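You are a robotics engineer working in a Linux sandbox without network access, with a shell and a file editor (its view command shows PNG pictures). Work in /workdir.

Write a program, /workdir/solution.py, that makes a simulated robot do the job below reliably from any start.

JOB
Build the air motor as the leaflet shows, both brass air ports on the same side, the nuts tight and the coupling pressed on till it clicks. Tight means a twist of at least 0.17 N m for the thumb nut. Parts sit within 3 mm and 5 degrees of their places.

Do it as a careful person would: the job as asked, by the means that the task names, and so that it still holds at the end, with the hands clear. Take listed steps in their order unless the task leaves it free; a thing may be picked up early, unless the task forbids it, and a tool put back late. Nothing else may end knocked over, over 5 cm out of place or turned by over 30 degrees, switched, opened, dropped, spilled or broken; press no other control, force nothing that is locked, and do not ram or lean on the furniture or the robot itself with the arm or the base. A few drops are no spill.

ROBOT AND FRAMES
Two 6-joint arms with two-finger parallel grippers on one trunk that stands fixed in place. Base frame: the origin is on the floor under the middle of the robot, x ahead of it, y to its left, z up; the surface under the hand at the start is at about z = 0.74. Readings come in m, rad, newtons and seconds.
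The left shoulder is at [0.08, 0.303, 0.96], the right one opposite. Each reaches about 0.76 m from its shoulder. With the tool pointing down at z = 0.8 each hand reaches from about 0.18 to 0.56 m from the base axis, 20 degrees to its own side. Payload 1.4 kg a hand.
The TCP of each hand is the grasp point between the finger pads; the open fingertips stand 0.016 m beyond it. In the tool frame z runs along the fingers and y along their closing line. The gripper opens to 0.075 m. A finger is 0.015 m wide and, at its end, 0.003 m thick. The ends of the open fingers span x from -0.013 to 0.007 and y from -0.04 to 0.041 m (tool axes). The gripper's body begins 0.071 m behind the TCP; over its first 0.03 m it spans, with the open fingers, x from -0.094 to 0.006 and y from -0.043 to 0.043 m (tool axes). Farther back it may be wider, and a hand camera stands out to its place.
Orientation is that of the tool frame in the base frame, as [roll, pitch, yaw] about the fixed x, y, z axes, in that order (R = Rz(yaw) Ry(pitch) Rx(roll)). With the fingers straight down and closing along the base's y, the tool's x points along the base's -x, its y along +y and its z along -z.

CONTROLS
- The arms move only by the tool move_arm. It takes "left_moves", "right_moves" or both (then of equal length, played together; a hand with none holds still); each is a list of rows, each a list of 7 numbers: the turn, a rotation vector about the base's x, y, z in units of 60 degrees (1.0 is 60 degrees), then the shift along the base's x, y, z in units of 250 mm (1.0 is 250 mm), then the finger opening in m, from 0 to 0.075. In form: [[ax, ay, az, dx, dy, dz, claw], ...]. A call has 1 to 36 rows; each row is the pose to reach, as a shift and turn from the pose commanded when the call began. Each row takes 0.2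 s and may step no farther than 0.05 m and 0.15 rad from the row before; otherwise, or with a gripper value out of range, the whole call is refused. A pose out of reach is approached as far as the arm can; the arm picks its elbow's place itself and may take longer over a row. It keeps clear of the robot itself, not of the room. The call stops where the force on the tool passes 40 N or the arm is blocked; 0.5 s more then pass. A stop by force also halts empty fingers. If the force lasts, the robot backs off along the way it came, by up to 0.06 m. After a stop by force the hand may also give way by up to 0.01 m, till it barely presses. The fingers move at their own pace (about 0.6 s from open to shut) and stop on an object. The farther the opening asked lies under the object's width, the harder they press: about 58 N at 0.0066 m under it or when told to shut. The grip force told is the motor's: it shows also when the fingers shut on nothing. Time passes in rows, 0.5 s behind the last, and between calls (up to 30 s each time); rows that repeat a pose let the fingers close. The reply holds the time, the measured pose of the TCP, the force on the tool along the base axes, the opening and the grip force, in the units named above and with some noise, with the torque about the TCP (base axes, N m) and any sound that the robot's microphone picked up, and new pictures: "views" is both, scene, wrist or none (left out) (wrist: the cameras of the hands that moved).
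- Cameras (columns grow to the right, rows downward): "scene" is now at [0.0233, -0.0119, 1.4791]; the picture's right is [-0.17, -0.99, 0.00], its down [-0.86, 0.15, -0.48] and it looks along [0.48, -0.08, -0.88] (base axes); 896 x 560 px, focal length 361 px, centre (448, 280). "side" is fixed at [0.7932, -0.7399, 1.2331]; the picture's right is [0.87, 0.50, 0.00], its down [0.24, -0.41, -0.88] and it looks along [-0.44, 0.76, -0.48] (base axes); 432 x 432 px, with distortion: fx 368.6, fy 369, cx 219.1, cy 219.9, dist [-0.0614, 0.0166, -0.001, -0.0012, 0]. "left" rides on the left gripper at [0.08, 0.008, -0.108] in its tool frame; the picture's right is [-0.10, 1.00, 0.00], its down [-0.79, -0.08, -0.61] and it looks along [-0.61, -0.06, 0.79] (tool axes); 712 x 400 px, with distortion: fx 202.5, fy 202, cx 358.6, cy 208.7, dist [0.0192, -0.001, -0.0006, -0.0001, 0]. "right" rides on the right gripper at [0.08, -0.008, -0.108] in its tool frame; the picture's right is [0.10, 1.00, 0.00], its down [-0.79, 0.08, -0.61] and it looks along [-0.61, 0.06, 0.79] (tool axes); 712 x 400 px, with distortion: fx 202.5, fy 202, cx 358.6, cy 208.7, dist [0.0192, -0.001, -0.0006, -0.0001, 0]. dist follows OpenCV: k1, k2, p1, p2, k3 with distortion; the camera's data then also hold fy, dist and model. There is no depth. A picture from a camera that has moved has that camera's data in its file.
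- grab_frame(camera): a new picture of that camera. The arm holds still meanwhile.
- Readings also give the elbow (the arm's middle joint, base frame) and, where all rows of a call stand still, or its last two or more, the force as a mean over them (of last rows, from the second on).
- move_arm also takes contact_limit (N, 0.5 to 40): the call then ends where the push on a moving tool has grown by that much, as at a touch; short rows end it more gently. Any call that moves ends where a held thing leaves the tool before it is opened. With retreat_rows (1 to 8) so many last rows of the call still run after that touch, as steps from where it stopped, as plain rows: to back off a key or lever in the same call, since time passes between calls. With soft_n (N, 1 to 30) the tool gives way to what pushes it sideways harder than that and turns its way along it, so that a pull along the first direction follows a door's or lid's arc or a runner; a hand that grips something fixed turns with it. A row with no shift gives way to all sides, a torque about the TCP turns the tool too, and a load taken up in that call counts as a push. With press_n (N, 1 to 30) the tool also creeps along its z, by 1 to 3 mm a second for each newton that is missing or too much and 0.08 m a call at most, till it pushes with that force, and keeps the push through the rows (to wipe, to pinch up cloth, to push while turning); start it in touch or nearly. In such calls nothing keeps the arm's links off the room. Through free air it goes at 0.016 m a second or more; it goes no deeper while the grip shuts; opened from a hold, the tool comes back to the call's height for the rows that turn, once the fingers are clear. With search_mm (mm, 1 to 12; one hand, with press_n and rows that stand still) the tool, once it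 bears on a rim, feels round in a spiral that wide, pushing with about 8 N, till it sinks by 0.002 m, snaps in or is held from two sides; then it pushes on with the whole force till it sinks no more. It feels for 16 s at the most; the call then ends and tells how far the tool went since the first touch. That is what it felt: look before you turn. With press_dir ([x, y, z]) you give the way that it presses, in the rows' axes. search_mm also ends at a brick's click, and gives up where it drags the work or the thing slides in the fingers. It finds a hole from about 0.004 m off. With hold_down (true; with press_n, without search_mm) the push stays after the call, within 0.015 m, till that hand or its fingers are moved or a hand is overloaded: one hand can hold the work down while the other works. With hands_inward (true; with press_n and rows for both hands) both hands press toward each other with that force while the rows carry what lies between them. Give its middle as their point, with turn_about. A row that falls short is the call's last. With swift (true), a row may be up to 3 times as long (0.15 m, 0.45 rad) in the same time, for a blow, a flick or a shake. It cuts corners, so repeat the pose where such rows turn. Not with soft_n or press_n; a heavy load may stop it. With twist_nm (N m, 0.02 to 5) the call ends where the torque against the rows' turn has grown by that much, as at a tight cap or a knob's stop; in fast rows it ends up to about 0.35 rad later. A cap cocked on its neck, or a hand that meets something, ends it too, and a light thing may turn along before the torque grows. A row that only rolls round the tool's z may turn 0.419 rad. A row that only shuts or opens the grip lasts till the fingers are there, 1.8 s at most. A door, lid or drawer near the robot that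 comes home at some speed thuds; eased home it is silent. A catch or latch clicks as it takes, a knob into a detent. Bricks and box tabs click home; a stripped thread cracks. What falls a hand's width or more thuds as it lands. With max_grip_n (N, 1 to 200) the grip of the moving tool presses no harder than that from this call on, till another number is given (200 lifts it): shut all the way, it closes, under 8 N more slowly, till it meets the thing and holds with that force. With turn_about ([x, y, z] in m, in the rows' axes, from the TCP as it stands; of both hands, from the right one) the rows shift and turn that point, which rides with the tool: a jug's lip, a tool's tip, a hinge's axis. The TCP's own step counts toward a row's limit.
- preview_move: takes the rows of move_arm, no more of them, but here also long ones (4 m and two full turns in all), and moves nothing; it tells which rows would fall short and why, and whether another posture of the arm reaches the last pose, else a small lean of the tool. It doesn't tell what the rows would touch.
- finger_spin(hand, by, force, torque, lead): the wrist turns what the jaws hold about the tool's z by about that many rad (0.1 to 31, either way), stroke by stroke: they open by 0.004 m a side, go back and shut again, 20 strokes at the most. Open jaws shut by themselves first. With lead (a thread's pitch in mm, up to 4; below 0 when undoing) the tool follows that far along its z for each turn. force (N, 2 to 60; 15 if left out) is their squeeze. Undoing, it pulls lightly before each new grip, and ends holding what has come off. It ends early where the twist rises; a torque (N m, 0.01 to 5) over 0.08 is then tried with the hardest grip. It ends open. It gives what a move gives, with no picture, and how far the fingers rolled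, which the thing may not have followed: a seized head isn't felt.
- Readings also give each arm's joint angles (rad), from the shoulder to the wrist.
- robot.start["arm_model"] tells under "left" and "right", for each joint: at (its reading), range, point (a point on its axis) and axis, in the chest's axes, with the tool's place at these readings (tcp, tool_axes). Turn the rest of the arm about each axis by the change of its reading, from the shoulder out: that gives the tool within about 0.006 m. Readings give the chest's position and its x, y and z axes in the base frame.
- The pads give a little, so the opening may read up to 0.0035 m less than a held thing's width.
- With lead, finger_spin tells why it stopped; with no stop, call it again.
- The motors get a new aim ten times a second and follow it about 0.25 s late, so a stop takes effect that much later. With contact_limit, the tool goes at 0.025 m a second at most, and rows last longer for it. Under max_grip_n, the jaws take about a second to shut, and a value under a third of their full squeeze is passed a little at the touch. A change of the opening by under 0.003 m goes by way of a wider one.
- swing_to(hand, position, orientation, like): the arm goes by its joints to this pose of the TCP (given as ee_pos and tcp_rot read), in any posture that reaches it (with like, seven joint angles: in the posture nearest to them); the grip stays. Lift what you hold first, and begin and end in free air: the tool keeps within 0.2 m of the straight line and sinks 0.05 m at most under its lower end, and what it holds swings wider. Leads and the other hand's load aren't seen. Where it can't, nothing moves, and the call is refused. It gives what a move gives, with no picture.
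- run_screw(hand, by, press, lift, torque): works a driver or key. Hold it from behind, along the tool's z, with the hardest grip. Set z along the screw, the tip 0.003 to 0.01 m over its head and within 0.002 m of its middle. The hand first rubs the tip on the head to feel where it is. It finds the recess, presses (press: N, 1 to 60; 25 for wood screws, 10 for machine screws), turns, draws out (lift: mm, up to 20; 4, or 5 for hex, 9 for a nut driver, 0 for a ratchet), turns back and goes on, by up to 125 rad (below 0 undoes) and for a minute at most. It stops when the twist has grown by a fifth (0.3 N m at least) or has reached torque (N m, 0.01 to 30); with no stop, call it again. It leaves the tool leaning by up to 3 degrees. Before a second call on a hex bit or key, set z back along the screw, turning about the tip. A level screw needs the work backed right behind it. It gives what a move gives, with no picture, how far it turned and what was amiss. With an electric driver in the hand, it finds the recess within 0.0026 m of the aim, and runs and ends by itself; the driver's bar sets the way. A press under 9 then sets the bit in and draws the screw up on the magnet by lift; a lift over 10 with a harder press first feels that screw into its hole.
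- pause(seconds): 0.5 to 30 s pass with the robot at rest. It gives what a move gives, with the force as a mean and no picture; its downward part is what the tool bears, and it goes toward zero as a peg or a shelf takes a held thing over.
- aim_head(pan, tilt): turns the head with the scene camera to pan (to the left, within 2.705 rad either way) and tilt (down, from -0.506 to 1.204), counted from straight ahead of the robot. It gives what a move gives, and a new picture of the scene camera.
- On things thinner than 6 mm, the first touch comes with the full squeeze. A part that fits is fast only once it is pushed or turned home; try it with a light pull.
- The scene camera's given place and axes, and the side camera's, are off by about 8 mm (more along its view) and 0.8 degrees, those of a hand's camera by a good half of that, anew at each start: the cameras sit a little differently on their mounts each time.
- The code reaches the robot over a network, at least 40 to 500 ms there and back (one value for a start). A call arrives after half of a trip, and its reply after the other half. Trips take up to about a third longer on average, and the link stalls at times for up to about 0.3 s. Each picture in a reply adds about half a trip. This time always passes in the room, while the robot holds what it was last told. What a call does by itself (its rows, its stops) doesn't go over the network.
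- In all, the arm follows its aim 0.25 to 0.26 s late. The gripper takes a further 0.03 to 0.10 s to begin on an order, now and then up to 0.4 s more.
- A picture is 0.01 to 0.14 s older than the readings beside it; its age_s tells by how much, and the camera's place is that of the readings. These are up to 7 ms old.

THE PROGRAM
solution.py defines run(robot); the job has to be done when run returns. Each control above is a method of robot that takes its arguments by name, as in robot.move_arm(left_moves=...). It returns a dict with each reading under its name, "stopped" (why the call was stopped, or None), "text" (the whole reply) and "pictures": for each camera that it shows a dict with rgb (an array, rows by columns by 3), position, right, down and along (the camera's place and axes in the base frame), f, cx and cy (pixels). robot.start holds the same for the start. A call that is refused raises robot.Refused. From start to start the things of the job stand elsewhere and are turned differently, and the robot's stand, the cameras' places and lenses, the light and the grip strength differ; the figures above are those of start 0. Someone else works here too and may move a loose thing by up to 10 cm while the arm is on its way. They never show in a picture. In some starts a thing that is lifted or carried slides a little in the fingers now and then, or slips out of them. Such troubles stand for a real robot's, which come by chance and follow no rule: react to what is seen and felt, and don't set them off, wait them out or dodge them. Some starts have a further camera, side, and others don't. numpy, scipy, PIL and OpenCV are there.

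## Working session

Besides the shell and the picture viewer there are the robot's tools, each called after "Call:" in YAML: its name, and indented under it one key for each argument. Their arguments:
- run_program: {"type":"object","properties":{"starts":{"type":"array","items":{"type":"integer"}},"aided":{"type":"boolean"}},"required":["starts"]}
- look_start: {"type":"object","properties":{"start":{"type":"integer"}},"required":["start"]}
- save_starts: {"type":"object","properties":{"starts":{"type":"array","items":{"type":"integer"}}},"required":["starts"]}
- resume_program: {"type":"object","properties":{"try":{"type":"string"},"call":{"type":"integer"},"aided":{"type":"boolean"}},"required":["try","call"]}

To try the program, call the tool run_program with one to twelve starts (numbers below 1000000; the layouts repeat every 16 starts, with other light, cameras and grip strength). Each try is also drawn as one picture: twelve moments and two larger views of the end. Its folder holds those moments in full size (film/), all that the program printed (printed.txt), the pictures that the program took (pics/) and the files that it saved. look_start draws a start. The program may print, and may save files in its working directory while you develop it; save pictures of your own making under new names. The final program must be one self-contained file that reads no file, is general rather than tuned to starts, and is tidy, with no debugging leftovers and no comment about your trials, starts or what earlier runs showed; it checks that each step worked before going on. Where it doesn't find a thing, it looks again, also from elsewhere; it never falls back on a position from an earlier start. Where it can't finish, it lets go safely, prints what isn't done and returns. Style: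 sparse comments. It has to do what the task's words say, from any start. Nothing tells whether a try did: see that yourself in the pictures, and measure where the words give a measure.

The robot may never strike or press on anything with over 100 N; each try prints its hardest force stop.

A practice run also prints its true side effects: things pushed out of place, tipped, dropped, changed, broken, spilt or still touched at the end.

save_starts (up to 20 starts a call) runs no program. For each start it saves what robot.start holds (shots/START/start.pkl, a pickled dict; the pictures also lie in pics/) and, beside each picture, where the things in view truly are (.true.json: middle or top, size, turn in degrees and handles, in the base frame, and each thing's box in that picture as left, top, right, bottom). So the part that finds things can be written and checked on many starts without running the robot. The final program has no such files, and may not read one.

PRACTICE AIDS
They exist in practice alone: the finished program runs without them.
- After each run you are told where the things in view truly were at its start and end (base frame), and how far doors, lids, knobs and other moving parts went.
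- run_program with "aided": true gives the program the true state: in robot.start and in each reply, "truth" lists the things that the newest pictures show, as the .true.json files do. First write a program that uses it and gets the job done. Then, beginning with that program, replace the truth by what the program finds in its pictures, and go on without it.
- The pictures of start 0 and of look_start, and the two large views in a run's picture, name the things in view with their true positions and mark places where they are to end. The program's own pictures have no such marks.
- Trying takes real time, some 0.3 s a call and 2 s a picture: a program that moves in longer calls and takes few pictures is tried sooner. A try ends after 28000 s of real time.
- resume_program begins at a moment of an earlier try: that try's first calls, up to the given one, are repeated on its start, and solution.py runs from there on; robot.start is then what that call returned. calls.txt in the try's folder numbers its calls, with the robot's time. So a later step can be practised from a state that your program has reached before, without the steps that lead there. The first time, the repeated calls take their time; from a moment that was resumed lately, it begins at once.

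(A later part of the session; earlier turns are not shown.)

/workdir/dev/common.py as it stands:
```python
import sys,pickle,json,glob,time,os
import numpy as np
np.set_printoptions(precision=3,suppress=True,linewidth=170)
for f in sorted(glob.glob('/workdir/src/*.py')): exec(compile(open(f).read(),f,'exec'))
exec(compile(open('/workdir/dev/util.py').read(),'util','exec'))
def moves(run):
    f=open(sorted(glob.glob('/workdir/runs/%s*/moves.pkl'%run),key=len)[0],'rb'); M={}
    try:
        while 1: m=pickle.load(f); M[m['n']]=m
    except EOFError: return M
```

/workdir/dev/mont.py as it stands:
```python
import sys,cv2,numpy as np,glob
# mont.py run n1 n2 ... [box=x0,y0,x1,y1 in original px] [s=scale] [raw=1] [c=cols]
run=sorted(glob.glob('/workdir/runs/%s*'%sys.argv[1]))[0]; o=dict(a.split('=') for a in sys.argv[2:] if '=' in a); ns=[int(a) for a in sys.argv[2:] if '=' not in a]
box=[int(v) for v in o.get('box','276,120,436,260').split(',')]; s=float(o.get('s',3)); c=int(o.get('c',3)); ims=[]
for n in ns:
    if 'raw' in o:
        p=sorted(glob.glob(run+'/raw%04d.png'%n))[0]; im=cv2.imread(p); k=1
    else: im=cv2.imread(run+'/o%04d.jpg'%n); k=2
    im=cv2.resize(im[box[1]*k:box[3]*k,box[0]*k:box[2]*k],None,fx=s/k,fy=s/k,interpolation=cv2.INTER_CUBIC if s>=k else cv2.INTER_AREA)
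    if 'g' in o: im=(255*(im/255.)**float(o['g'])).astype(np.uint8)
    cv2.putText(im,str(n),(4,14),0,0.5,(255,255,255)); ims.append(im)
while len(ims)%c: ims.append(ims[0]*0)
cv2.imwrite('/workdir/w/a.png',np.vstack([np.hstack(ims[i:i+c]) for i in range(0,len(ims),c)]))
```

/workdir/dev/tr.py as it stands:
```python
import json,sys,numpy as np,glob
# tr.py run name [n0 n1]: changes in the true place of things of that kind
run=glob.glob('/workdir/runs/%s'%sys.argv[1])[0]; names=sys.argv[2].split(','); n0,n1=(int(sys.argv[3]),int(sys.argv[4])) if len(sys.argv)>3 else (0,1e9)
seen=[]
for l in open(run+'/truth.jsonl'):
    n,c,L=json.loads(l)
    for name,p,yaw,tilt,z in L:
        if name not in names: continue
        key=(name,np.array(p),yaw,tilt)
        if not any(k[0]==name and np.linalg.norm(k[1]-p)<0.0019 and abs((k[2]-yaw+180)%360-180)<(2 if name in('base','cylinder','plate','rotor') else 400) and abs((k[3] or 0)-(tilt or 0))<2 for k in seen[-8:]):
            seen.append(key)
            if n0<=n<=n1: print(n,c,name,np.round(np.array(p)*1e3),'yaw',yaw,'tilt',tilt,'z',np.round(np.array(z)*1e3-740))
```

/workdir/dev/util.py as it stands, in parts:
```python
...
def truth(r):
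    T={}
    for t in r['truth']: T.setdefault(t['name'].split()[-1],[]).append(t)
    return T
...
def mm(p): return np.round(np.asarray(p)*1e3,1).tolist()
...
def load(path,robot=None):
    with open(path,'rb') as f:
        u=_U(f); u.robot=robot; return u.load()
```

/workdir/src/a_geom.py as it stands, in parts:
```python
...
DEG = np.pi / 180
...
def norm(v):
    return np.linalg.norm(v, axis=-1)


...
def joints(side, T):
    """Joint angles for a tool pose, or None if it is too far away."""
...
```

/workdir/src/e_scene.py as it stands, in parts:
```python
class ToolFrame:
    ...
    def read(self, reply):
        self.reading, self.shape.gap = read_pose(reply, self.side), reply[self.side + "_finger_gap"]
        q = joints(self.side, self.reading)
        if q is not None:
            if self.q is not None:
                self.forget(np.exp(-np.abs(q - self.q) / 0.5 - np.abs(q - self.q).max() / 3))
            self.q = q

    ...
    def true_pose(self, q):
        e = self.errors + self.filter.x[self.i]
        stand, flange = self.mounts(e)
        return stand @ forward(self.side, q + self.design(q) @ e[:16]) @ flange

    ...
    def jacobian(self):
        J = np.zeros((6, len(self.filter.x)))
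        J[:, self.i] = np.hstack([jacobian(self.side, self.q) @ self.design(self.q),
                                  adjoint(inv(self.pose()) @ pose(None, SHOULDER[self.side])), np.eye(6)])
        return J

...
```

```bash
cd /workdir; python3 dev/mv.py 033_start16 52 62; awk '$1>=52 && $1<=66' runs/033_start16/dev.log | cut -c1-260; cat dev/mv.py
```

```text
53 r [240.5, -438.7, 950.0] yaw 179.7 lean 179.9 read [243.8, -432.1, 949.1] r-c [0.4, 1.1, -0.1] q [-29   1 112  70  -1  32] c-r [-0.3  0.  -0.   0.   0.2  0.7] [1.5, 0.6, 0.3] 
54 l [526.5, 94.7, 838.0] yaw -90.1 lean 179.1 read [529.7, 97.6, 834.0] r-c [3.0, -1.2, 6.3] q [-18  66  37  81  -1 106] c-r [ 0.1  0.3  0.9 -0.2 -0.2  0. ] [4.1, -0.9, 2.1] 
55 l [520.9, 97.1, 827.4] yaw -90.2 lean 179.5 read [523.8, 99.9, 824.0] r-c [-2.9, 1.1, -3.8] q [-18  66  40  80  -1 106] c-r [-0.   0.4 -1.6  0.7  0.1  0.2] [-3.0, 1.7, 0.6] 
57 l [521.9, 96.4, 803.1] yaw -90.2 lean 179.1 read [527.6, 99.5, 800.4] r-c [-2.3, 0.6, -3.0] q [-18  67  41  76  -1 106] c-r [-0.  -0.8  0.8 -0.9  0.1  0.2] [-2.7, -0.4, 0.0] 
58 l [521.5, 96.3, 791.6] yaw -90.2 lean 179.3 read [526.9, 99.5, 788.8] r-c [-2.7, 0.5, -4.2] q [-18  68  44  74  -1 106] c-r [ 0.  -0.4 -0.1 -0.2  0.1  0.2] [-2.8, 0.6, 0.2] 
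60 l [523.4, 94.8, 788.6] yaw -90.3 lean 179.1 read [528.9, 98.9, 785.8] r-c [-2.9, 0.2, -4.5] q [-18  69  41  75  -1 106] c-r [ 0.  -0.7  0.3 -0.5  0.1  0.2] [-0.8, 1.1, 0.1] 
61 l [524.3, 94.6, 788.1] yaw -90.3 lean 179.5 read [529.8, 98.7, 785.2] r-c [-2.4, -0.2, -2.3] q [-18  69  42  74  -1 106] c-r [ 0.1 -0.2 -0.2 -0.2  0.   0.2] [3.8, -0.6, 0.3] 
62 l [521.7, 95.4, 782.7] yaw -90.4 lean 178.8 read [527.1, 99.5, 780.0] r-c [-2.7, 0.8, -5.2] q [-18  69  42  74  -1 106] c-r [-0.1 -0.4 -0.4  0.1  0.2  0.2] [0.4, -0.3, 0.9] 
  52   97.2   look r 0.4s base* 0.72/0.39/2 coup 0.85/0.61/3 cyli 0.84/0.68/0  | dbas [0.1, 0.0, 0.1, 0.0, -0.2, 0.1] Eba[-1.9, -0.5, 0.0] z0-82 y0
  52   97.2 CHECKPOINT 52 after placing the base
  52   97.2 STEP the lower bearing
  52   97.2 PICK bearing left 1.99 [523.7, 95.9, 786.4] yaw -90.0 lean 180.0 [340.6, 1.5, 772.5] yaw 90.1 lean 180.0
  56  108.3   look l 0.6s bear* 0.61/0.53/6 bear 0.69/0.50/1 cyli 0.70/0.80/3 bear 0.89/0.25/0  | dbea [4.1, -0.2, 1.0, -0.1, -0.5, 0.3] Ebe[-0.9, 0.8, -0.1] z26-34
  59  111.6   look l 0.4s bear* 0.69/0.52/0 bear 0.74/0.44/0 bear 0.86/0.19/1  | dbea [0.1, 0.0, -0.2, -0.0, 0.1, 0.1] Ebe[-0.9, 0.0, -0.1] z26-34
  61  114.7   at grip [-0.2, 0.4, -1.8]
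  63  115.7   look l 0.4s bear* 0.67/0.51/2 bear 0.74/0.41/1 bear 0.84/0.16/1  | dbea [0.5, 0.1, 0.3, -0.0, 0.0, 0.1] Ebe[-0.8, -0.5, -0.2] z26-34
  64  117.8   closed bearing 0.0246
  66  119.2   look l 0.4s bear* 0.75/0.50/0 bear 0.77/0.47/2 bear 0.84/0.18/1  | dbea [-0.0, 0.0, 0.1, 0.0, -0.0, 0.0] Ebe[-0.4, -0.5, 0.0] z37-45 t1
exec(open('/workdir/dev/common.py').read())
M=moves(sys.argv[1])
for n in range(int(sys.argv[2]),int(sys.argv[3])+1):
    if n in M:
        m=M[n]; qc=joints(m['side'],m['cmd']); qr=joints(m['side'],m['read'])
        print(n,m['side'][0],show(m['true']),'read',mm(m['read'][:3,3]),'r-c',mm(m['read'][:3,3]-m['cmd'][:3,3]),'q',np.round(qr/DEG).astype(int) if qr is not None else None,'c-r',np.round((qc-qr)/DEG,1) if qc is not None and qr is not None else None,m['F'],m['Tq'] if len(sys.argv)>4 else '')
```

```bash
cd /workdir; grep -c "out of reach, appr" runs/03[1-3]*/dev.log | grep -v ":0"; grep -h "<move_arm>" runs/03[1-3]*/dev.log | sed 's/^ *[0-9]* *[0-9.]* *//' | sed 's/[0-9][0-9.]*/N/g' | sort | uniq -c | sort -rn | cut -c1-250; grep -l "swing_to" runs/*/calls.txt | head -3; n=$(grep -n "TROUBLE" runs/033_start27/dev.log | cut -d: -f1 | tr '\n' ' '); echo $n;  grep -n "TROUBLE" runs/033_start27/dev.log | cut -c1-200
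```

```text
runs/031_start1/dev.log:4
runs/031_start12/dev.log:4
runs/032_start0/dev.log:2
runs/033_start26/dev.log:3
     10 <move_arm> ['stopped in row N (right hand): the torque grew by the amount asked; the commanded pose is now the measured one']
      9 <move_arm> ['right hand out of reach, approached as far as the arm can: row N (row N: the arm would meet the other arm; short by N m and N rad)']
      8 <move_arm> ['stopped in row N (left hand): the torque grew by the amount asked; the commanded pose is now the measured one']
      6 <move_arm> ['stops so far: N, the hardest at N N']
      3 <move_arm> ['stops so far: N, the hardest at N N', 'stopped in row N (left hand): the force on the tool passed its limit at N N (the readings are from after the stop); the commanded pose is now the measured one']
      3 <move_arm> ["left hand out of reach, approached as far as the arm can: row N (row N: the arm would meet the robot's body; short by N m and N rad)"]
      2 <move_arm> ['heard: snap']
      1 <move_arm> ['stopped in row N (left hand): the held thing left the tool; the commanded pose is now the measured one']
      1 <move_arm> ['right hand out of reach, approached as far as the arm can: row N (row N: the arm would meet the other arm; short by N m and N rad)', 'the right upper arm leant on something, up to N N']
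runs/009_start1/calls.txt
runs/009_start12/calls.txt
runs/009_start2/calls.txt
76 107 320
76:  94  179.5 TROUBLE the bearing does not go in
107: 149  282.1 TROUBLE the bearing does not go in
320: 515  874.0 TROUBLE the left arm was stopped: stopped in row 2 (left hand): the force on the tool passed its limit at 40 N (the readings are from after the stop); the commanded pose is now the mea
```

```bash
cd /workdir; awk '$1>=495 && $1<=520' runs/033_start27/dev.log | cut -c1-280 | head -24;  python3 dev/mv.py 033_start27 503 518; awk '$1>=468 && $1<=478' runs/033_start18/dev.log | cut -c1-330
```

```text
 495  844.3   look l 0.7s bear* 0.78/0.56/0 plat 0.85/0.77/2 cyli 0.83/0.61/0 bear 0.58/0.43/0  | dbea [-0.1, -0.1, 0.3, -0.0, 0.0, -0.0] Ebe[0.7, -9.6, -0.1] z16-24
 496  846.3   closed bearing 0.0248
 498  847.7   look l 0.7s plat 0.87/0.81/0 bear* 0.76/0.54/0 cyli 0.76/0.57/0 nut 0.83/0.56/0  | dbea [0.1, -0.1, 0.0, -0.2, -0.0, -0.0] Ebe[0.2, -8.8, -0.2] z37-45
 500  852.3   look l 1.0s bear* 0.72/0.52/0 plat* 0.67/0.67/0 nut 0.89/0.74/1 cyli* 0.62/0.05/1 bear 0.88/0.64/0 base* 0.71/0.04/1 MISS rotor | dbea [-0.1, 0.1, 0.1, 0.1, 0.1, 0.0] Ebe[-2.6, -7.7, 0.9] z102-110 Eba[-3.1, -7.6, 0.1] z0-82 y-1
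 504  857.4   look l 0.9s bear* 0.67/0.53/0 plat* 0.66/0.67/0 nut 0.88/0.75/0 cyli* 0.63/0.08/1 bear 0.90/0.62/0 base* 0.69/0.02/1 MISS rotor | dbea [-0.0, 0.0, 0.0, 0.0, -0.0, 0.0] Ebe[-2.5, -7.1, 1.1] z88-96 Eba[-3.2, -7.7, 0.1] z0-82 y-1
 506  861.2   lined up [-0.0, -0.5, 0.5] read-cmd [-0.2, 1.6, 2.3] F [0.2, 1.0, 0.6] Tq [0.04, 0.01, -0.02] gap 0.0248
 507  863.0   lower bearing 17.0 [-0.2, -0.7, 18.8] read-cmd [-0.2, 0.8, 4.4] F [-0.8, 0.7, 1.0] Tq [0.04, 0.04, -0.03] gap 0.0248
 508  865.0   lower bearing 9.5 [-1.0, -0.2, 8.8] read-cmd [-1.2, 0.9, 1.9] F [-6.0, 7.9, -0.4] Tq [-0.06, 0.04, -0.06] gap 0.0248
 515  874.0   <move_arm> ['stops so far: 1, the hardest at 40 N', 'stopped in row 2 (left hand): the force on the tool passed its limit at 40 N (the readings are from after the stop); the commanded pose is now the measured one']
 515  874.0 TROUBLE the left arm was stopped: stopped in row 2 (left hand): the force on the tool passed its limit at 40 N (the readings are from after the stop); the commanded pose is now the measured one
 515  874.0 CHECKPOINT 515 trouble
 516  875.2   <move_arm> ['stops so far: 1, the hardest at 40 N']
 517  876.0   <move_arm> ['stops so far: 1, the hardest at 40 N']
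 518  877.8   <move_arm> ['stops so far: 1, the hardest at 40 N']
 519  882.1   <move_arm> ['stops so far: 1, the hardest at 40 N']
 520  883.2   <aim_head> ['stops so far: 1, the hardest at 40 N']
 520  883.2   look h 1.3s plat 0.89/0.67/1 bear 0.82/0.60/0 nut* 0.92/0.74/0 coup* 0.87/0.52/0 nut* 0.84/0.69/0 cyli 0.84/0.19/0 base* 0.86/0.06/0  | dnut [-0.0, 0.0, 0.1, -0.0, 0.0, -0.0] Enu[-8.0, -8.7, 0.0] z0-26 Enu[-2.6, -9.7, -0.1] z0-26
 520  883.2 FAILED Traceback (most recent call last):
 520  883.2 CHECKPOINT 520 trouble
503 l [336.8, 0.3, 848.3] yaw 135.4 lean 179.5 read [335.3, -2.9, 849.7] r-c [-0.3, 1.0, 2.5] q [-47  41  78  57   0   4] c-r [-0.1  0.7 -0.5  0.1  0.1  0. ] [-0.5, -0.6, 1.0] 
505 l [337.2, 0.3, 847.0] yaw 135.4 lean 179.5 read [335.4, -3.0, 848.1] r-c [-0.1, 1.4, 2.7] q [-47  41  78  57   0   4] c-r [-0.2  0.7 -0.5  0.1  0.1  0.1] [-0.3, 1.2, -0.3] 
506 l [337.0, 0.2, 845.2] yaw 135.4 lean 179.4 read [335.2, -3.1, 846.3] r-c [-0.2, 1.6, 2.3] q [-47  41  78  57   0   4] c-r [-0.2  0.7 -0.7  0.3  0.1  0.1] [0.2, 1.0, 0.6] 
507 l [336.9, -0.8, 840.4] yaw 135.4 lean 179.1 read [335.1, -4.2, 841.6] r-c [-0.2, 0.8, 4.4] q [-47  42  79  55   0   4] c-r [-0.2  1.  -0.7  0.2  0.3  0.2] [-0.8, 0.7, 1.0] 
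508 l [336.0, -0.7, 830.5] yaw 135.3 lean 179.5 read [334.1, -4.2, 831.6] r-c [-1.2, 0.9, 1.9] q [-47  43  80  54   0   5] c-r [-0.   0.7 -0.8  0.3  0.1  0.1] [-6.0, 7.9, -0.4] 
509 l [336.0, -0.9, 830.3] yaw 135.3 lean 179.4 read [334.1, -4.4, 831.4] r-c [0.0, -0.2, -0.2] q [-47  42  80  54   0   4] c-r [-0.   0.  -0.1  0.1  0.1  0. ] [0.9, -0.2, 0.4] 
510 l [335.6, 0.2, 828.5] yaw 135.4 lean 179.6 read [333.6, -3.3, 829.6] r-c [-0.5, 0.9, -2.0] q [-47  43  80  54   0   5] c-r [-0.1 -0.1 -0.3  0.2  0.1 -0. ] [-0.6, 0.9, -1.2] 
511 l [334.7, 1.8, 855.8] yaw 135.4 lean 179.7 read [332.9, -1.4, 856.9] r-c [-0.9, 1.5, -2.7] q [-47  40  77  59   0   4] c-r [-0.1  0.1 -0.9  0.6  0.   0.1] [-0.2, 0.6, -0.8] 
512 l [337.0, -0.5, 849.4] yaw 135.4 lean 179.7 read [335.2, -3.7, 850.6] r-c [-0.3, 0.1, 1.3] q [-47  42  77  58   0   5] c-r [-0.   0.4 -0.4  0.2  0.1  0. ] [-1.0, 2.7, -0.1] 
513 l [337.3, -1.0, 840.8] yaw 135.4 lean 179.6 read [335.4, -4.4, 842.0] r-c [-0.0, -0.4, 3.1] q [-47  42  78  56   0   5] c-r [ 0.   0.5 -0.1 -0.   0.   0. ] [-0.1, 0.2, 0.0] 
514 l [338.8, -1.5, 833.2] yaw 135.6 lean 179.2 read [336.9, -4.9, 834.5] r-c [1.5, -1.1, 10.1] q [-47  43  79  54   0   5] c-r [-0.1  1.1  0.5 -0.9  0.1 -0. ] [0.5, -0.7, 3.3] 
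516 l [337.1, 0.9, 827.1] yaw 135.6 lean 179.8 read [335.1, -2.6, 828.2] r-c [0.0, -0.0, -0.1] q [-47  43  79  54   0   5] c-r [-0. -0. -0.  0.  0.  0.] [-1.2, 0.2, 0.1] 
517 l [337.2, 0.4, 827.4] yaw 135.6 lean 179.7 read [335.3, -3.1, 828.5] r-c [0.2, -0.5, 0.2] q [-47  43  79  54   0   5] c-r [-0.   0.1 -0.1  0.2  0.2  0. ] [1.3, -1.2, 0.1] 
518 l [335.8, 2.1, 867.2] yaw 135.6 lean 179.3 read [334.1, -0.8, 868.2] r-c [-1.4, 1.7, -4.1] q [-47  41  74  62   0   4] c-r [ 0.  -0.4 -0.4  0.1 -0.1 -0. ] [-0.6, 0.5, -0.9] 
 469  782.6   at grip [3.2, -1.5, 8.9]
 471  783.6   look l 0.3s nut* 0.75/0.86/6  | dnut [0.5, 1.2, -0.4, 0.0, 0.0, 0.1] Enu[3.1, -5.2, -0.0] z0-26
 472  785.6   closed nut 0.0223
 474  787.1   look l 0.3s nut* 0.81/0.84/4  | dnut [0.9, -0.1, 0.4, 0.1, -0.1, -0.1] Enu[4.0, -6.8, 1.2] z21-47 t1
 476  791.7   look l 0.7s nut* 0.87/0.82/1 MISS base cylinder rotor plate nut | dnut [0.3, -0.1, -0.0, -0.0, -0.0, -0.0] Enu[-17.5, 13.7, -21.6] z138-166 t4 Eba[0.8, -2.4, 0.0] z0-82 y-1
 476  791.7 TROUBLE the motor is not where it was
 476  791.7 CHECKPOINT 476 trouble
```

```bash
cd /workdir; awk '$1>=445 && $1<=505' runs/033_start18/dev.log | cut -c1-300; python3 dev/mv.py 033_start18 461 476
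```

```text
 446  737.5   lined up [0.2, 0.7, 0.2] read-cmd [-1.8, -0.1, 1.4] F [-0.5, -0.6, -0.4] Tq [-0.04, 0.02, 0.01] gap 0.0225
 447  739.1   lower nut 7.0 [-0.1, 0.1, 6.1] read-cmd [-2.0, 0.2, 0.6] F [0.1, -0.6, -0.4] Tq [0.2, 0.06, -0.04] gap 0.0225
 452  744.3   look r 1.0s nut* 0.85/0.86/0 plat* 0.92/0.31/1 bear 0.70/0.25/1 vane 0.72/0.50/1 cyli* 0.63/0.10/0 base* 0.68/0.09/0 MISS rotor | dnut [-0.5, 0.0, 0.1, 0.8, 0.1, 0.1] Enu[1.0, -2.6, 0.4] z76-102 Eba[0.2, -2.5, 0.0] z0-82 y-1
 452  744.3 INSPECT nut True [-0.1, -0.0, 6.3] yaw -75.0 lean 0.8
 452  744.3 CHECKPOINT 452 after starting nut 1
 452  744.3 STEP starting nut 2
 452  744.3 PICK nut left 1.14 [628.0, 18.5, 771.0] yaw 150.0 lean 141.9 [335.2, 38.4, 848.0] yaw 120.3 lean 141.9
 455  755.5   look l 0.5s vane 0.89/0.51/3 MISS nut | dnut [1.1, 1.0, 0.1, 0.0, -0.1, 0.1] Enu[-6.2, -60.9, -0.1] z0-26
 455  755.5 TROUBLE the nut is not where it was
 455  755.5 CHECKPOINT 455 trouble
 460  766.5   look h 1.5s plat 0.87/0.62/2 bear 0.82/0.65/0 nut 0.96/0.83/0 coup* 0.88/0.48/0 base* 0.85/0.03/0 MISS nut | dnut [-0.1, -0.0, -0.2, 0.0, 0.1, -0.0] Enu[-5.9, -61.0, -0.1] z0-26 Eco[4.3, -4.6, 0.1] z0-32
 460  766.5   FOUND nut [634.1, 15.0, 739.9] yaw -0.0 lean 0.1 -> [642.5, 70.7, 740.0] yaw 0.0 lean 0.0 1.17
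 460  766.5   look h 0.7s nut* 0.84/0.67/0  | dnut [-0.0, -0.0, -0.0, 0.0, -0.0, 0.0] Enu[2.5, -5.3, -0.0] z0-26
 462  773.3   look l 0.4s nut* 0.91/0.88/1  | dnut [1.3, 1.8, 0.2, 0.0, -0.1, 0.2] Enu[2.6, -5.2, -0.0] z0-26
 462  773.3 PICK nut left 0.95 [638.2, 72.0, 771.8] yaw 165.0 lean 150.0 [336.0, 35.8, 848.8] yaw 135.3 lean 149.9
 464  775.9   look l 0.3s nut* 0.86/0.85/7  | dnut [1.1, -2.1, 1.8, -0.1, -0.3, -0.2] Enu[2.8, -5.3, -0.0] z0-26
 467  779.4   look l 0.3s nut* 0.79/0.86/2  | dnut [0.3, 0.5, -0.4, -0.0, 0.0, 0.1] Enu[3.0, -5.3, -0.0] z0-26
 469  782.6   at grip [3.2, -1.5, 8.9]
 471  783.6   look l 0.3s nut* 0.75/0.86/6  | dnut [0.5, 1.2, -0.4, 0.0, 0.0, 0.1] Enu[3.1, -5.2, -0.0] z0-26
 472  785.6   closed nut 0.0223
 474  787.1   look l 0.3s nut* 0.81/0.84/4  | dnut [0.9, -0.1, 0.4, 0.1, -0.1, -0.1] Enu[4.0, -6.8, 1.2] z21-47 t1
 476  791.7   look l 0.7s nut* 0.87/0.82/1 MISS base cylinder rotor plate nut | dnut [0.3, -0.1, -0.0, -0.0, -0.0, -0.0] Enu[-17.5, 13.7, -21.6] z138-166 t4 Eba[0.8, -2.4, 0.0] z0-82 y-1
 476  791.7 TROUBLE the motor is not where it was
 476  791.7 CHECKPOINT 476 trouble
 479  797.9   look l 0.7s plat 0.86/0.60/0 coup 0.88/0.45/2 nut* 0.86/0.81/0 cyli 0.93/0.74/0  | dnut [0.1, -0.1, -0.1, 0.0, 0.2, -0.0] Enu[1.7, -1.4, 0.8] z27-53
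 482  801.4   look l 0.6s nut* 0.85/0.82/0 coup 0.86/0.28/3 cyli 0.92/0.82/0 plat 0.86/0.68/0  | dnut [0.2, -0.1, -0.1, -0.0, 0.1, -0.0] Enu[2.2, -1.2, 1.2] z5-31 t1
 484  804.9   set down [0.6, 1.2, -0.6] read-cmd [-1.2, -1.9, 2.6] F [-0.2, 0.4, 3.8] Tq [0.06, 0.12, 0.01] gap 0.0223
 488  808.8   look l 0.8s nut* 0.84/0.85/0 coup 0.87/0.45/1 plat 0.88/0.49/0 cyli 0.93/0.73/0  | dnut [1.5, -0.4, -0.0, -0.0, 0.0, -0.1] Enu[3.5, -2.6, 0.0] z0-26
 490  814.7   look h 1.2s plat 0.88/0.62/0 bear 0.82/0.65/0 nut 0.96/0.83/0 nut* 0.81/0.72/1 coup* 0.87/0.49/0 base* 0.85/0.02/0  | dnut [-0.2, 0.1, 0.2, -0.0, 0.0, -0.0] Enu[3.6, -2.5, 0.0] z0-26 Eco[4.4, -4.5, 0.1] z0-32
 490  814.7 PICK nut left 0.47 [360.6, 197.5, 772.0] yaw 165.3 lean 180.0 [339.3, 32.7, 849.0] yaw 135.2 lean 179.9
 492  820.1   look l 0.7s plat 0.84/0.73/0 nut 0.89/0.87/1 nut* 0.83/0.83/0 bear 0.72/0.52/0  | dnut [-0.1, -0.3, -0.3, -0.0, 0.0, 0.0] Enu[3.7, -2.5, 0.0] z0-26
 495  823.9   look l 0.9s plat 0.87/0.76/1 nut* 0.90/0.86/0 cyli 0.89/0.49/1 bear 0.82/0.38/1  | dnut [-0.2, 0.3, -0.4, 0.0, 0.0, 0.0] Enu[3.6, -2.5, 0.0] z0-26
 497  827.2   at grip [-0.2, -0.5, 0.1]
 499  828.2   look l 0.5s plat 0.88/0.76/2 nut* 0.88/0.88/1 cyli 0.90/0.53/1 bear 0.77/0.33/0  | dnut [0.2, -0.4, 0.2, -0.0, -0.0, -0.0] Enu[3.6, -2.5, 0.0] z0-26
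 500  830.1   closed nut 0.0226
 502  831.6   look l 0.7s plat 0.87/0.75/1 nut 0.87/0.90/0 cyli 0.90/0.47/1 nut* 0.81/0.86/0  | dnut [0.2, 0.0, -0.0, 0.0, -0.3, -0.0] Enu[3.1, -2.9, 0.5] z22-49
 504  835.9   look l 1.2s plat* 0.83/0.58/0 nut* 0.90/0.88/0 bear 0.73/0.54/0 nut* 0.85/0.64/0 cyli* 0.70/0.14/0 bear 0.92/0.59/1 base* 0.81/0.03/1 roto* 0.66/0.02/0  | dnut [0.0, -0.0, 0.0, 0.0, -0.1, 0.0] Enu[2.1, -2.4, 0.4] z116-142 Eba[0.9, -2.4, 0.0] z0-82 y-1
461 l [643.9, 67.6, 868.6] yaw 158.3 lean 141.8 read [640.7, 63.2, 884.0] r-c [1.4, -3.2, 3.7] q [-22  57  50  30   1   1] c-r [ 0.3 -0.6  1.8 -1.1 -0.2 -0. ] [-0.5, 0.2, 0.4] 
463 l [636.5, 71.7, 817.1] yaw 164.9 lean 149.6 read [634.8, 67.9, 830.0] r-c [-1.8, -0.5, 0.4] q [-23  68  38  39   4   7] c-r [ 0.1  1.8 -3.7  2.3  0.   0.1] [-10.3, 4.2, -0.4] 
465 l [638.5, 71.3, 793.2] yaw 165.0 lean 150.0 read [637.3, 65.5, 807.8] r-c [-0.0, -0.6, 1.3] q [-23  70  38  37   4   7] c-r [ 0.  -0.   0.3 -0.3  0.  -0. ] [5.1, -2.8, 0.2] 
466 l [636.0, 73.5, 777.5] yaw 165.1 lean 150.5 read [634.8, 67.5, 791.7] r-c [-2.5, 1.5, -4.2] q [-23  71  40  34   5   7] c-r [-0.   0.2 -1.1  0.4 -0.  -0. ] [-9.1, 4.5, 1.2] 
468 l [642.1, 69.3, 782.8] yaw 165.0 lean 149.3 read [640.9, 63.9, 797.0] r-c [1.4, -1.3, 4.6] q [-23  72  38  35   5   7] c-r [ 0.1  0.7 -0.6  0.7 -0.  -0. ] [-4.6, 2.2, 0.7] 
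469 l [635.4, 73.4, 762.9] yaw 165.0 lean 150.8 read [634.3, 67.8, 776.3] r-c [-2.7, 0.8, -7.1] q [-23  72  41  33   5   7] c-r [ 0.1 -0.7  0.2 -0.3 -0.1 -0.1] [5.8, -2.7, -0.5] 
470 l [635.9, 74.5, 762.9] yaw 165.1 lean 151.1 read [634.8, 68.9, 776.2] r-c [0.6, 1.1, -0.1] q [-23  73  40  33   5   7] c-r [-0.1 -0.4  0.9 -0.7  0.1  0. ] [-3.9, 1.8, 2.6] 
472 l [636.6, 71.6, 765.0] yaw 164.9 lean 150.7 read [635.8, 67.2, 778.1] r-c [1.6, -0.6, 1.8] q [-23  73  40  33   4   7] c-r [-0.  -0.4  1.2 -0.6  0.1  0. ] [-0.3, -0.1, 0.1] 
473 l [635.0, 71.9, 786.9] yaw 164.9 lean 151.2 read [633.7, 67.2, 799.5] r-c [-3.0, 0.1, -6.0] q [-23  72  36  38   5   7] c-r [ 0.1 -0.7  0.4 -0.6 -0.2 -0.1] [-1.7, 0.6, -0.5] 
475 l [336.9, 38.0, 882.1] yaw 136.1 lean 150.6 read [331.3, 25.2, 894.2] r-c [1.8, 0.8, 1.7] q [-46   8 120  17   1   2] c-r [-0.3 -0.1  0.7 -0.8 -0.1 -0.2] [2.3, -2.9, 0.6] 
```

```bash
cd /workdir; cat > dev/q4.py <<'E'
exec(open('/workdir/dev/common.py').read())
class Spy: pass
run='033_start18'; M=moves(run)
cks=sorted(int(os.path.basename(f)[2:-4]) for f in glob.glob('runs/%s/ck*.pkl'%run))
for c in cks:
    job=load('runs/%s/ck%d.pkl'%(run,c)); t=job.left.tool
    out=[]
    for n in (475,867):
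        q=joints('left',M[n]['read']); T=t.true_pose(q); q0=t.q; t.q=q; J=t.jacobian(); t.q=q0
        out.append('%s sd %s'%(mm(T[:3,3]),mm(np.sqrt(np.diag(J@job.filter.P@J.T))[:3])))
    print(c,*out,np.round(t.errors[:10]/DEG,1))
E
python3 dev/q4.py; python3 dev/mont.py 033_start18 476 479 box=0,0,712,400 s=1 c=2
```

```text
25 [335.9, 37.8, 882.3] sd [2.6, 2.8, 1.6] [614.6, 292.1, 813.5] sd [3.5, 2.9, 1.1] [-0.2  0.1 -0.5  5.  -0.7  0.9  0.3  0.2  0.6  1.1]
71 [337.1, 38.1, 882.0] sd [2.2, 2.4, 1.3] [615.5, 291.0, 812.5] sd [2.8, 2.8, 1.3] [-0.3  0.1 -0.1  4.6 -0.7  0.5  0.4  0.2  0.7  1.1]
108 [337.3, 39.4, 881.6] sd [2.1, 2.2, 1.3] [615.5, 292.8, 812.4] sd [2.6, 2.8, 1.0] [-0.2  0.2 -0.1  4.5 -0.7  0.6  0.3  0.2  0.7  1. ]
140 [336.6, 39.1, 881.8] sd [2.0, 2.2, 1.2] [615.4, 291.3, 813.6] sd [2.5, 2.8, 1.0] [-0.3  0.2 -0.1  4.5 -0.8  0.5  0.3  0.2  0.6  1. ]
170 [337.4, 39.2, 882.1] sd [2.0, 2.2, 1.2] [616.4, 291.8, 813.9] sd [2.5, 2.7, 1.0] [-0.3  0.3 -0.   4.4 -0.8  0.5  0.2  0.3  0.6  1. ]
199 [336.9, 38.4, 881.8] sd [2.4, 2.4, 1.4] [616.1, 290.6, 813.4] sd [2.8, 2.9, 1.7] [-0.3  0.2 -0.   4.4 -0.8  0.5  0.3  0.2  0.6  1. ]
243 [336.9, 38.0, 881.8] sd [2.4, 2.4, 1.4] [616.0, 290.4, 813.3] sd [2.8, 2.9, 1.7] [-0.3  0.2 -0.   4.4 -0.8  0.5  0.3  0.2  0.6  1. ]
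287 [336.8, 37.9, 881.8] sd [2.4, 2.4, 1.4] [615.9, 290.3, 813.2] sd [2.8, 2.9, 1.7] [-0.3  0.2 -0.   4.4 -0.7  0.5  0.3  0.2  0.6  0.9]
331 [336.6, 38.0, 881.8] sd [2.4, 2.4, 1.4] [615.7, 290.2, 813.3] sd [2.8, 2.8, 1.7] [-0.3  0.2 -0.   4.4 -0.7  0.5  0.3  0.2  0.6  0.9]
347 [336.6, 37.6, 882.1] sd [1.9, 2.1, 1.2] [615.8, 290.0, 813.5] sd [2.3, 2.6, 0.8] [-0.3  0.2 -0.   4.4 -0.7  0.5  0.3  0.2  0.6  0.9]
362 [337.2, 38.1, 882.2] sd [1.9, 2.1, 1.2] [615.8, 291.0, 813.6] sd [2.3, 2.6, 0.8] [-0.3  0.2 -0.   4.4 -0.7  0.5  0.3  0.2  0.6  0.9]
392 [336.7, 37.6, 882.4] sd [1.9, 2.1, 1.2] [615.9, 290.0, 813.6] sd [2.3, 2.6, 0.8] [-0.3  0.2  0.1  4.3 -0.7  0.5  0.3  0.2  0.6  0.9]
425 [337.1, 38.3, 882.2] sd [1.9, 2.1, 1.2] [615.8, 290.6, 813.4] sd [2.3, 2.6, 0.8] [-0.3  0.3  0.1  4.3 -0.7  0.4  0.3  0.2  0.6  0.9]
452 [337.0, 38.0, 882.1] sd [2.4, 2.3, 1.4] [616.0, 290.1, 813.2] sd [2.7, 2.8, 1.7] [-0.3  0.2  0.1  4.3 -0.7  0.4  0.3  0.1  0.6  0.9]
455 [336.1, 37.8, 882.0] sd [1.9, 2.1, 1.2] [615.8, 288.9, 813.2] sd [2.2, 2.6, 0.7] [-0.4  0.3  0.   4.3 -0.7  0.4  0.3  0.2  0.6  0.9]
476 [336.9, 38.0, 882.1] sd [2.4, 2.3, 1.4] [616.1, 289.7, 813.1] sd [2.6, 2.8, 1.7] [-0.4  0.4 -0.   4.3 -0.7  0.4  0.3  0.2  0.7  0.9]
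516 [337.3, 38.0, 882.2] sd [1.9, 2.1, 1.1] [616.5, 290.0, 812.9] sd [2.3, 2.6, 0.9] [-0.5  0.4  0.   4.3 -0.7  0.4  0.3  0.1  0.7  0.9]
593 [338.0, 38.0, 882.2] sd [2.3, 2.3, 1.3] [617.2, 289.9, 812.9] sd [2.6, 2.7, 1.6] [-0.5  0.3  0.   4.3 -0.7  0.4  0.3  0.1  0.7  0.9]
669 [338.2, 37.9, 882.5] sd [2.3, 2.3, 1.3] [616.7, 290.3, 813.0] sd [2.6, 2.7, 1.7] [-0.4  0.3  0.   4.3 -0.7  0.4  0.3  0.1  0.6  1. ]
789 [338.3, 37.9, 882.5] sd [2.3, 2.3, 1.3] [616.9, 290.1, 812.9] sd [2.6, 2.7, 1.6] [-0.5  0.3  0.1  4.3 -0.7  0.4  0.3  0.1  0.6  0.9]
865 [338.4, 37.7, 882.4] sd [2.3, 2.3, 1.3] [617.1, 290.0, 812.8] sd [2.6, 2.7, 1.6] [-0.5  0.3  0.1  4.3 -0.7  0.4  0.3  0.1  0.6  0.9]
868 [338.3, 37.8, 882.3] sd [2.2, 2.3, 1.2] [616.9, 289.9, 812.7] sd [2.6, 2.6, 1.3] [-0.5  0.3  0.1  4.3 -0.7  0.4  0.3  0.1  0.6  0.9]
871 [338.3, 37.8, 882.3] sd [2.2, 2.3, 1.2] [616.9, 289.9, 812.7] sd [2.6, 2.6, 1.4] [-0.5  0.3  0.1  4.3 -0.7  0.4  0.3  0.1  0.6  0.9]
874 [338.3, 37.8, 882.4] sd [2.3, 2.3, 1.3] [617.0, 289.9, 812.7] sd [2.6, 2.7, 1.4] [-0.5  0.3  0.1  4.3 -0.7  0.4  0.3  0.1  0.6  0.9]
```

View /workdir/w/a.png

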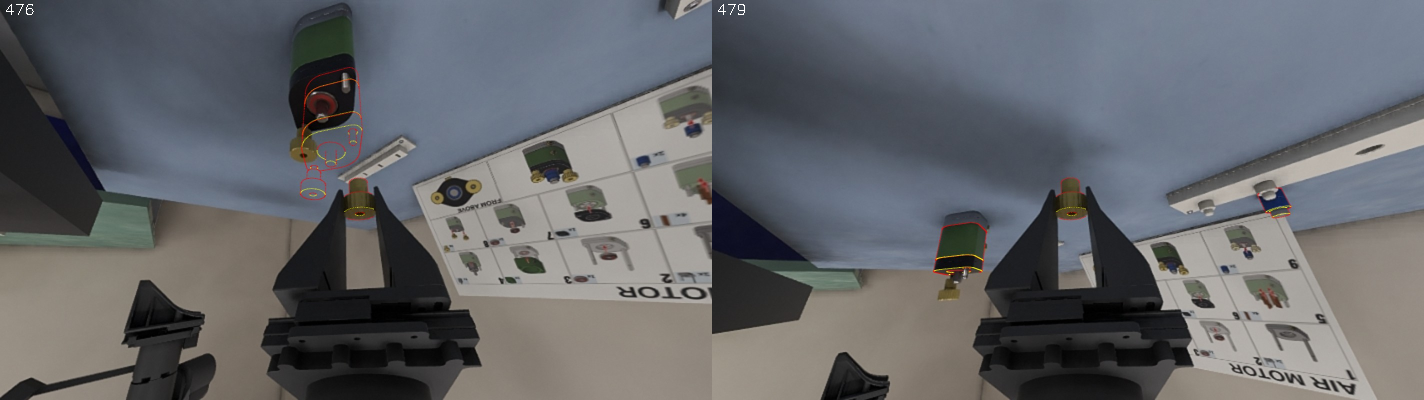

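```bash
cd /workdir; python3 dev/tr.py 033_start18 nut 470 480; sed -n '472,480p' runs/033_start18/calls.txt; python3 dev/mv.py 033_start18 475 479; ls runs/033_start18/pics | grep -i "47[4-9]"; cat runs/033_start18/pics/*476*.json | head -50
```

```text
473 787.1 nut [638.  77. 774.] yaw 154.0 tilt 1 z [21. 47.]
475 791.7 nut [362.  16. 895.] yaw 125.0 tilt 4 z [141. 169.]
476 791.7 nut [360.  19. 892.] yaw 125.0 tilt 4 z [138. 166.]
477 794.6 nut [341.  36. 890.] yaw 125.0 tilt 1 z [137. 163.]
478 797.9 nut [358. 201. 780.] yaw 124.0 tilt 0 z [27. 53.]
480 800.2 nut [357. 200. 769.] yaw 124.0 tilt 1 z [16. 42.]
472 785.6 s move_arm
473 787.1 s move_arm
474 787.2 s grab_frame
475 791.7 s move_arm
476 791.8 s grab_frame
477 794.6 s move_arm
478 797.9 s move_arm
479 798.0 s grab_frame
480 800.2 s move_arm
475 l [336.9, 38.0, 882.1] yaw 136.1 lean 150.6 read [331.3, 25.2, 894.2] r-c [1.8, 0.8, 1.7] q [-46   8 120  17   1   2] c-r [-0.3 -0.1  0.7 -0.8 -0.1 -0.2] [2.3, -2.9, 0.6] 
477 l [336.1, 39.5, 903.5] yaw 136.0 lean 151.2 read [330.6, 27.0, 915.4] r-c [-1.3, 2.0, -5.1] q [-45   6 117  23   1   1] c-r [-0.1 -0.5 -0.3 -0.1  0.1  0.1] [-0.2, -0.3, -0.8] 
478 l [354.2, 204.1, 792.2] yaw 135.3 lean 150.7 read [352.0, 200.2, 800.9] r-c [-1.2, -1.1, 1.9] q [-15   8 146  -5 -13 -26] c-r [ 0.5  0.6 -0.1 -0.4 -0.6 -0.6] [0.5, 1.1, -0.5] 
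475_right.json
475_right.png
478_right.json
478_right.pngcat: 'runs/033_start18/pics/*476*.json': No such file or directory
```

```bash
cd /workdir; cat > dev/q5.py <<'E'
exec(open('/workdir/dev/common.py').read())
for run in sorted(glob.glob('/workdir/runs/033_start*')):
    T={}
    for l in open(run+'/truth.jsonl'): n,c,t=json.loads(l); T[n]=t
    calls={int(l.split()[0]):(float(l.split()[1]),l.split()[-1]) for l in open(run+'/calls.txt') if l[0].isdigit()}
    run=os.path.basename(run); M=moves(run); out=[]; tot=0
    for n,m in M.items():
        if m['held'] and calls.get(n+1,(0,''))[1]=='grab_frame' and n in T and n+1 in T:
            p=m['true'][:3,3]
            a,b=(min([np.array(x[1]) for x in T[k] if x[0]==m['held']] or [np.ones(3)*9],key=lambda c:norm(c-p)) for k in (n,n+1))
            tot+=1
            if 0.0015<norm(a-b)<0.1: out.append('%d %s %s dur %.1f'%(n,m['held'],mm(b-a),calls[n][0]-calls[n-1][0]))
    print(run,tot,out)
E
python3 dev/q5.py; python3 - <<'E'
import json
print(json.load(open('/workdir/runs/033_start18/pics/475_right.json')))
E
ls runs/033_start18/pics | head; ls runs/033_start18/pics | wc -l
```

```text
033_start16 35 ['159 cylinder [-2.0, 0.0, -2.0] dur 1.4']
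033_start18 44 ['475 nut [-2.0, 3.0, -3.0] dur 4.5']
033_start19 37 []
033_start20 0 []
033_start21 44 []
033_start23 35 []
033_start26 17 []
033_start27 45 []
033_start30 29 []
033_start31 42 []
{'position': [0.2797, -0.1618, 0.9249], 'right': [-0.5564, 0.8303, -0.0317], 'down': [0.6408, 0.4531, 0.6198], 'along': [0.529, 0.3246, -0.7841], 'f': 202.5, 'cx': 358.6, 'cy': 208.7, 'fy': 202.0, 'dist': [0.0192, -0.001, -0.0006, -0.0001, 0], 'model': 'radial', 'age_s': 0.045}
000_left.json
000_left.png
000_right.json
000_right.png
000_scene.json
000_scene.png
000_side.json
000_side.png
004_scene.json
004_scene.png
388
```

```bash
cd /workdir; awk '$1>=60 && $1<=94' runs/033_start27/dev.log | cut -c1-290; awk '$1>=165 && $1<=205' runs/033_start27/dev.log | grep -v "look" | cut -c1-200; for s in 18 19 21 23 26 30 31; do grep -m3 "lower bearing [0-9]\|wiggle\|  press" runs/033_start$s/dev.log | cut -c1-150; done
```

```text
  60  113.8   at grip [1.2, 0.2, 2.6]
  62  114.8   look l 1.5s cyli 0.85/0.91/3 bear 0.74/0.49/1 bear* 0.80/0.56/0 base 0.89/0.43/2  | dbea [-0.3, -0.4, -0.1, -0.1, 0.1, -0.0] Ebe[1.0, -5.6, 0.0] z16-24
  63  117.3   closed bearing 0.0245
  65  118.7   look l 0.8s cyli 0.88/0.92/1 bear 0.73/0.50/0 base 0.87/0.45/1 bear* 0.74/0.56/0  | dbea [0.1, -0.2, 0.1, -0.2, -0.1, -0.1] Ebe[1.4, -6.2, -0.2] z39-47
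  67  123.2   look l 1.2s cyli 0.84/0.58/2 bear* 0.63/0.49/1 nut 0.86/0.80/2 base* 0.76/0.62/1 plat 0.82/0.84/0  | dbea [-0.1, 0.1, 0.0, 0.2, 0.1, 0.1] Ebe[-0.8, -4.5, 0.4] z89-98 t1 Eba[-0.2, -5.0, 0.0] z0-82 y-0
  71  128.4   look l 0.9s nut 0.86/0.85/4 cyli 0.81/0.83/4 base* 0.75/0.36/3 plat 0.88/0.77/1 bear* 0.55/0.30/1  | dbea [-0.0, 0.0, -0.0, 0.2, 0.1, 0.0] Ebe[-0.8, -4.6, 0.2] z21-29 Eba[-0.4, -5.1, 0.0] z0-82 y-0
  73  131.9   lined up [-0.4, 0.3, -0.8] read-cmd [1.1, 0.1, 2.6] F [0.8, -0.4, 0.6] Tq [0.04, 0.02, -0.04] gap 0.0245
  74  133.7   lower bearing 4.0 [0.3, -0.6, 6.3] read-cmd [0.8, -0.3, 4.5] F [2.1, -1.3, 1.1] Tq [0.02, 0.1, -0.03] gap 0.0245
  75  138.6   wiggle 2.0 [-0.2, 0.6, 6.3] read-cmd [3.4, -1.0, 6.5] F [-1.6, 2.3, 1.2] Tq [0.03, -0.04, -0.06] gap 0.0245
  76  143.4   wiggle 4.0 [-0.2, 0.6, 6.2] read-cmd [3.3, -1.0, 6.4] F [-1.3, 2.2, 1.4] Tq [0.06, 0.0, -0.05] gap 0.0245
  80  146.9   look l 0.6s nut 0.87/0.85/1 cyli 0.82/0.83/2 base* 0.76/0.37/3 bear* 0.57/0.30/0 plat 0.87/0.76/1  | dbea [-0.0, 0.1, -0.1, 0.6, 0.3, 0.0] Ebe[-1.2, -5.5, -0.4] z21-29 t1 Eba[-0.6, -5.2, 0.0] z0-82 y-1
  82  150.4   lined up [1.3, -0.6, 1.4] read-cmd [0.4, 0.3, -0.8] F [0.2, -0.4, -0.6] Tq [0.05, -0.03, 0.01] gap 0.0245
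  83  151.8   lower bearing 4.0 [0.1, 0.1, 6.6] read-cmd [1.1, 0.1, 2.6] F [-1.1, 0.7, 1.2] Tq [0.08, 0.01, 0.01] gap 0.0245
  84  156.6   wiggle 2.0 [-0.3, -0.1, 6.1] read-cmd [3.2, -1.7, 6.4] F [0.4, 0.0, 3.6] Tq [0.09, 0.07, 0.03] gap 0.0245
  85  161.4   wiggle 4.0 [-0.5, -0.1, 6.1] read-cmd [3.1, -1.7, 6.3] F [-1.0, 1.3, 1.1] Tq [0.07, 0.02, -0.05] gap 0.0245
  89  164.9   look l 0.7s nut 0.88/0.85/0 cyli 0.81/0.84/3 base* 0.76/0.37/1 plat 0.87/0.74/0 bear* 0.56/0.28/1  | dbea [-0.1, 0.1, -0.1, 1.0, 0.6, -0.0] Ebe[-1.2, -5.2, -0.3] z21-29 t1 Eba[-1.0, -5.0, 0.0] z0-82 y-1
  91  168.5   lined up [1.3, -0.6, 1.4] read-cmd [-0.8, 1.0, -1.5] F [0.5, 0.9, -0.3] Tq [0.0, -0.01, 0.0] gap 0.0245
  92  169.9   lower bearing 4.0 [-1.3, 0.1, 7.7] read-cmd [-1.3, 1.4, 3.0] F [-0.7, -0.1, 1.8] Tq [0.04, 0.09, -0.02] gap 0.0245
  93  174.7   wiggle 2.0 [-0.0, 0.2, 6.0] read-cmd [2.5, -1.1, 6.2] F [1.1, -0.7, 2.8] Tq [0.09, 0.08, -0.03] gap 0.0245
  94  179.5   wiggle 4.0 [0.4, 1.1, 6.3] read-cmd [3.3, -0.5, 6.5] F [2.5, -5.3, 0.9] Tq [0.16, 0.04, 0.01] gap 0.0245
  94  179.5 TROUBLE the bearing does not go in
  94  179.5 CHECKPOINT 94 trouble
 170  319.3   at grip [-0.7, -0.1, 0.4]
 173  322.3   closed bearing 0.0244
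 183  338.3   lined up [-0.1, 0.1, -0.1] read-cmd [0.6, 0.6, 2.1] F [-0.6, 0.9, 0.5] Tq [0.03, 0.0, -0.04] gap 0.0244
 184  339.9   lower bearing 4.0 [0.5, -0.5, 6.4] read-cmd [0.7, 0.1, 4.5] F [-0.5, 2.1, 1.0] Tq [-0.06, -0.03, 0.0] gap 0.0244
 185  344.8   wiggle 2.0 [-0.6, 0.5, 4.8] read-cmd [2.7, -0.5, 5.0] F [-0.3, 0.6, 2.8] Tq [0.11, -0.01, -0.03] gap 0.0244
 192  353.9   press [0.3, 1.4, -0.3] read-cmd [7.6, -7.0, 15.2] F [0.6, -1.5, 5.9] Tq [0.06, 0.08, 0.01] gap 0.0156
 196  357.6 INSPECT bearing True [0.0, 0.3, -0.1] yaw -120.0 lean 0.6
 196  357.6 CHECKPOINT 196 after the lower bearing
 196  357.6 STEP the cylinder
 196  357.6 PICK cylinder left 0.81 [433.7, 81.5, 771.8] yaw 102.1 lean 179.8 [338.2, 1.2, 788.1] yaw -122.9 lean 179.9
 203  369.4   at grip [-0.7, 0.1, -1.6]
  96  163.5   lower bearing 4.0 [0.8, -0.7, 6.1] read-cmd [0.9, -1.6, 4.4] F [-1.5, -0.2, 1.2] Tq [0.02, 0.0, -0.03] gap 0.0246
  97  168.4   wiggle 2.0 [-0.2, -0.5, 4.1] read-cmd [2.7, -2.7, 4.4] F [-0.5, 0.7, 1.2] Tq [0.06, 0.04, -0.03] gap 0.0246
 104  178.1   press [0.2, 1.4, 0.6] read-cmd [7.8, -7.2, 16.1] F [-1.3, 2.0, 6.0] Tq [0.04, 0.07, -0.02] gap 0.0159
  75  129.6   lower bearing 4.0 [0.1, -0.7, 6.5] read-cmd [-0.8, -0.5, 2.4] F [-2.6, 1.9, 1.1] Tq [-0.05, -0.05, -0.03] gap 0.0246
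  76  134.4   wiggle 2.0 [-0.3, 0.1, 5.0] read-cmd [1.5, -1.8, 5.7] F [-0.6, 1.3, 1.4] Tq [-0.03, 0.0, -0.02] gap 0.0246
  83  143.8   press [0.9, 1.4, 0.5] read-cmd [7.7, -7.5, 17.7] F [0.9, -0.8, 7.1] Tq [0.04, 0.07, -0.01] gap 0.0152
  71  146.2   lower bearing 4.0 [0.4, 0.1, 5.6] read-cmd [-0.8, -0.3, 2.4] F [-0.6, 1.4, 1.0] Tq [0.03, -0.04, 0.03] gap 0.0249
  78  157.3   press [0.3, 0.9, -6.0] read-cmd [8.1, -6.5, 22.6] F [0.5, -1.7, 8.9] Tq [0.01, 0.05, -0.01] gap 0.0159
 139  269.9   wiggle 2.0 [-0.4, -1.0, 7.8] read-cmd [1.6, -0.1, 2.6] F [0.4, -0.3, 2.2] Tq [0.07, 0.02, -0.06] gap 0.0093
  77  150.2   lower bearing 4.0 [-0.1, -0.8, 4.5] read-cmd [0.5, -1.1, 3.7] F [0.3, 1.0, 0.9] Tq [0.06, 0.03, 0.02] gap 0.0248
  84  160.6   press [-0.1, 1.8, 0.2] read-cmd [8.4, -8.4, 17.4] F [1.4, -1.3, 6.3] Tq [0.03, 0.02, -0.01] gap 0.0158
 144  265.5   wiggle 2.0 [-1.7, 0.2, 6.7] read-cmd [-2.4, -1.8, -5.5] F [-0.1, 0.2, -3.6] Tq [-0.07, -0.02, 0.01] gap 0.0091
  71  148.8   lower bearing 4.0 [-0.2, 0.0, 5.0] read-cmd [-0.5, -1.3, 3.3] F [-1.0, 0.1, 0.5] Tq [0.02, 0.02, 0.03] gap 0.0247
  78  159.4   press [0.7, 0.4, 0.4] read-cmd [7.4, -6.6, 15.8] F [-1.2, 0.9, 6.0] Tq [-0.03, -0.05, -0.02] gap 0.0153
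 167  318.1   wiggle 2.0 [0.2, -0.1, 29.8] read-cmd [5.2, -2.5, 9.8] F [-0.2, 0.4, 0.8] Tq [0.01, -0.01, -0.04] gap 0.0019
  79  154.3   lower bearing 4.0 [1.1, -0.0, 6.4] read-cmd [1.3, 1.5, 3.6] F [-0.9, 1.7, 0.8] Tq [-0.06, 0.01, -0.07] gap 0.0245
  80  159.4   wiggle 2.0 [-0.5, 0.6, 3.9] read-cmd [3.3, 1.1, 4.4] F [-1.3, 2.1, 1.3] Tq [0.01, -0.05, -0.06] gap 0.0245
  87  169.8   press [0.3, -0.2, 0.4] read-cmd [8.1, -4.3, 16.6] F [1.0, -1.7, 5.4] Tq [0.02, 0.1, 0.0] gap 0.0158
  96  168.2   lower bearing 4.0 [0.5, -0.0, 6.6] read-cmd [1.1, -0.7, 4.9] F [0.1, -0.1, 1.7] Tq [0.06, -0.02, 0.0] gap 0.0247
  97  173.0   wiggle 2.0 [0.3, -0.8, 5.5] read-cmd [3.1, -2.6, 6.1] F [-1.7, 2.9, 2.8] Tq [0.04, 0.01, -0.05] gap 0.0247
 104  182.5   press [0.9, 0.5, 0.1] read-cmd [7.5, -6.9, 17.9] F [0.6, 0.3, 7.3] Tq [-0.04, 0.12, 0.01] gap 0.0156
```

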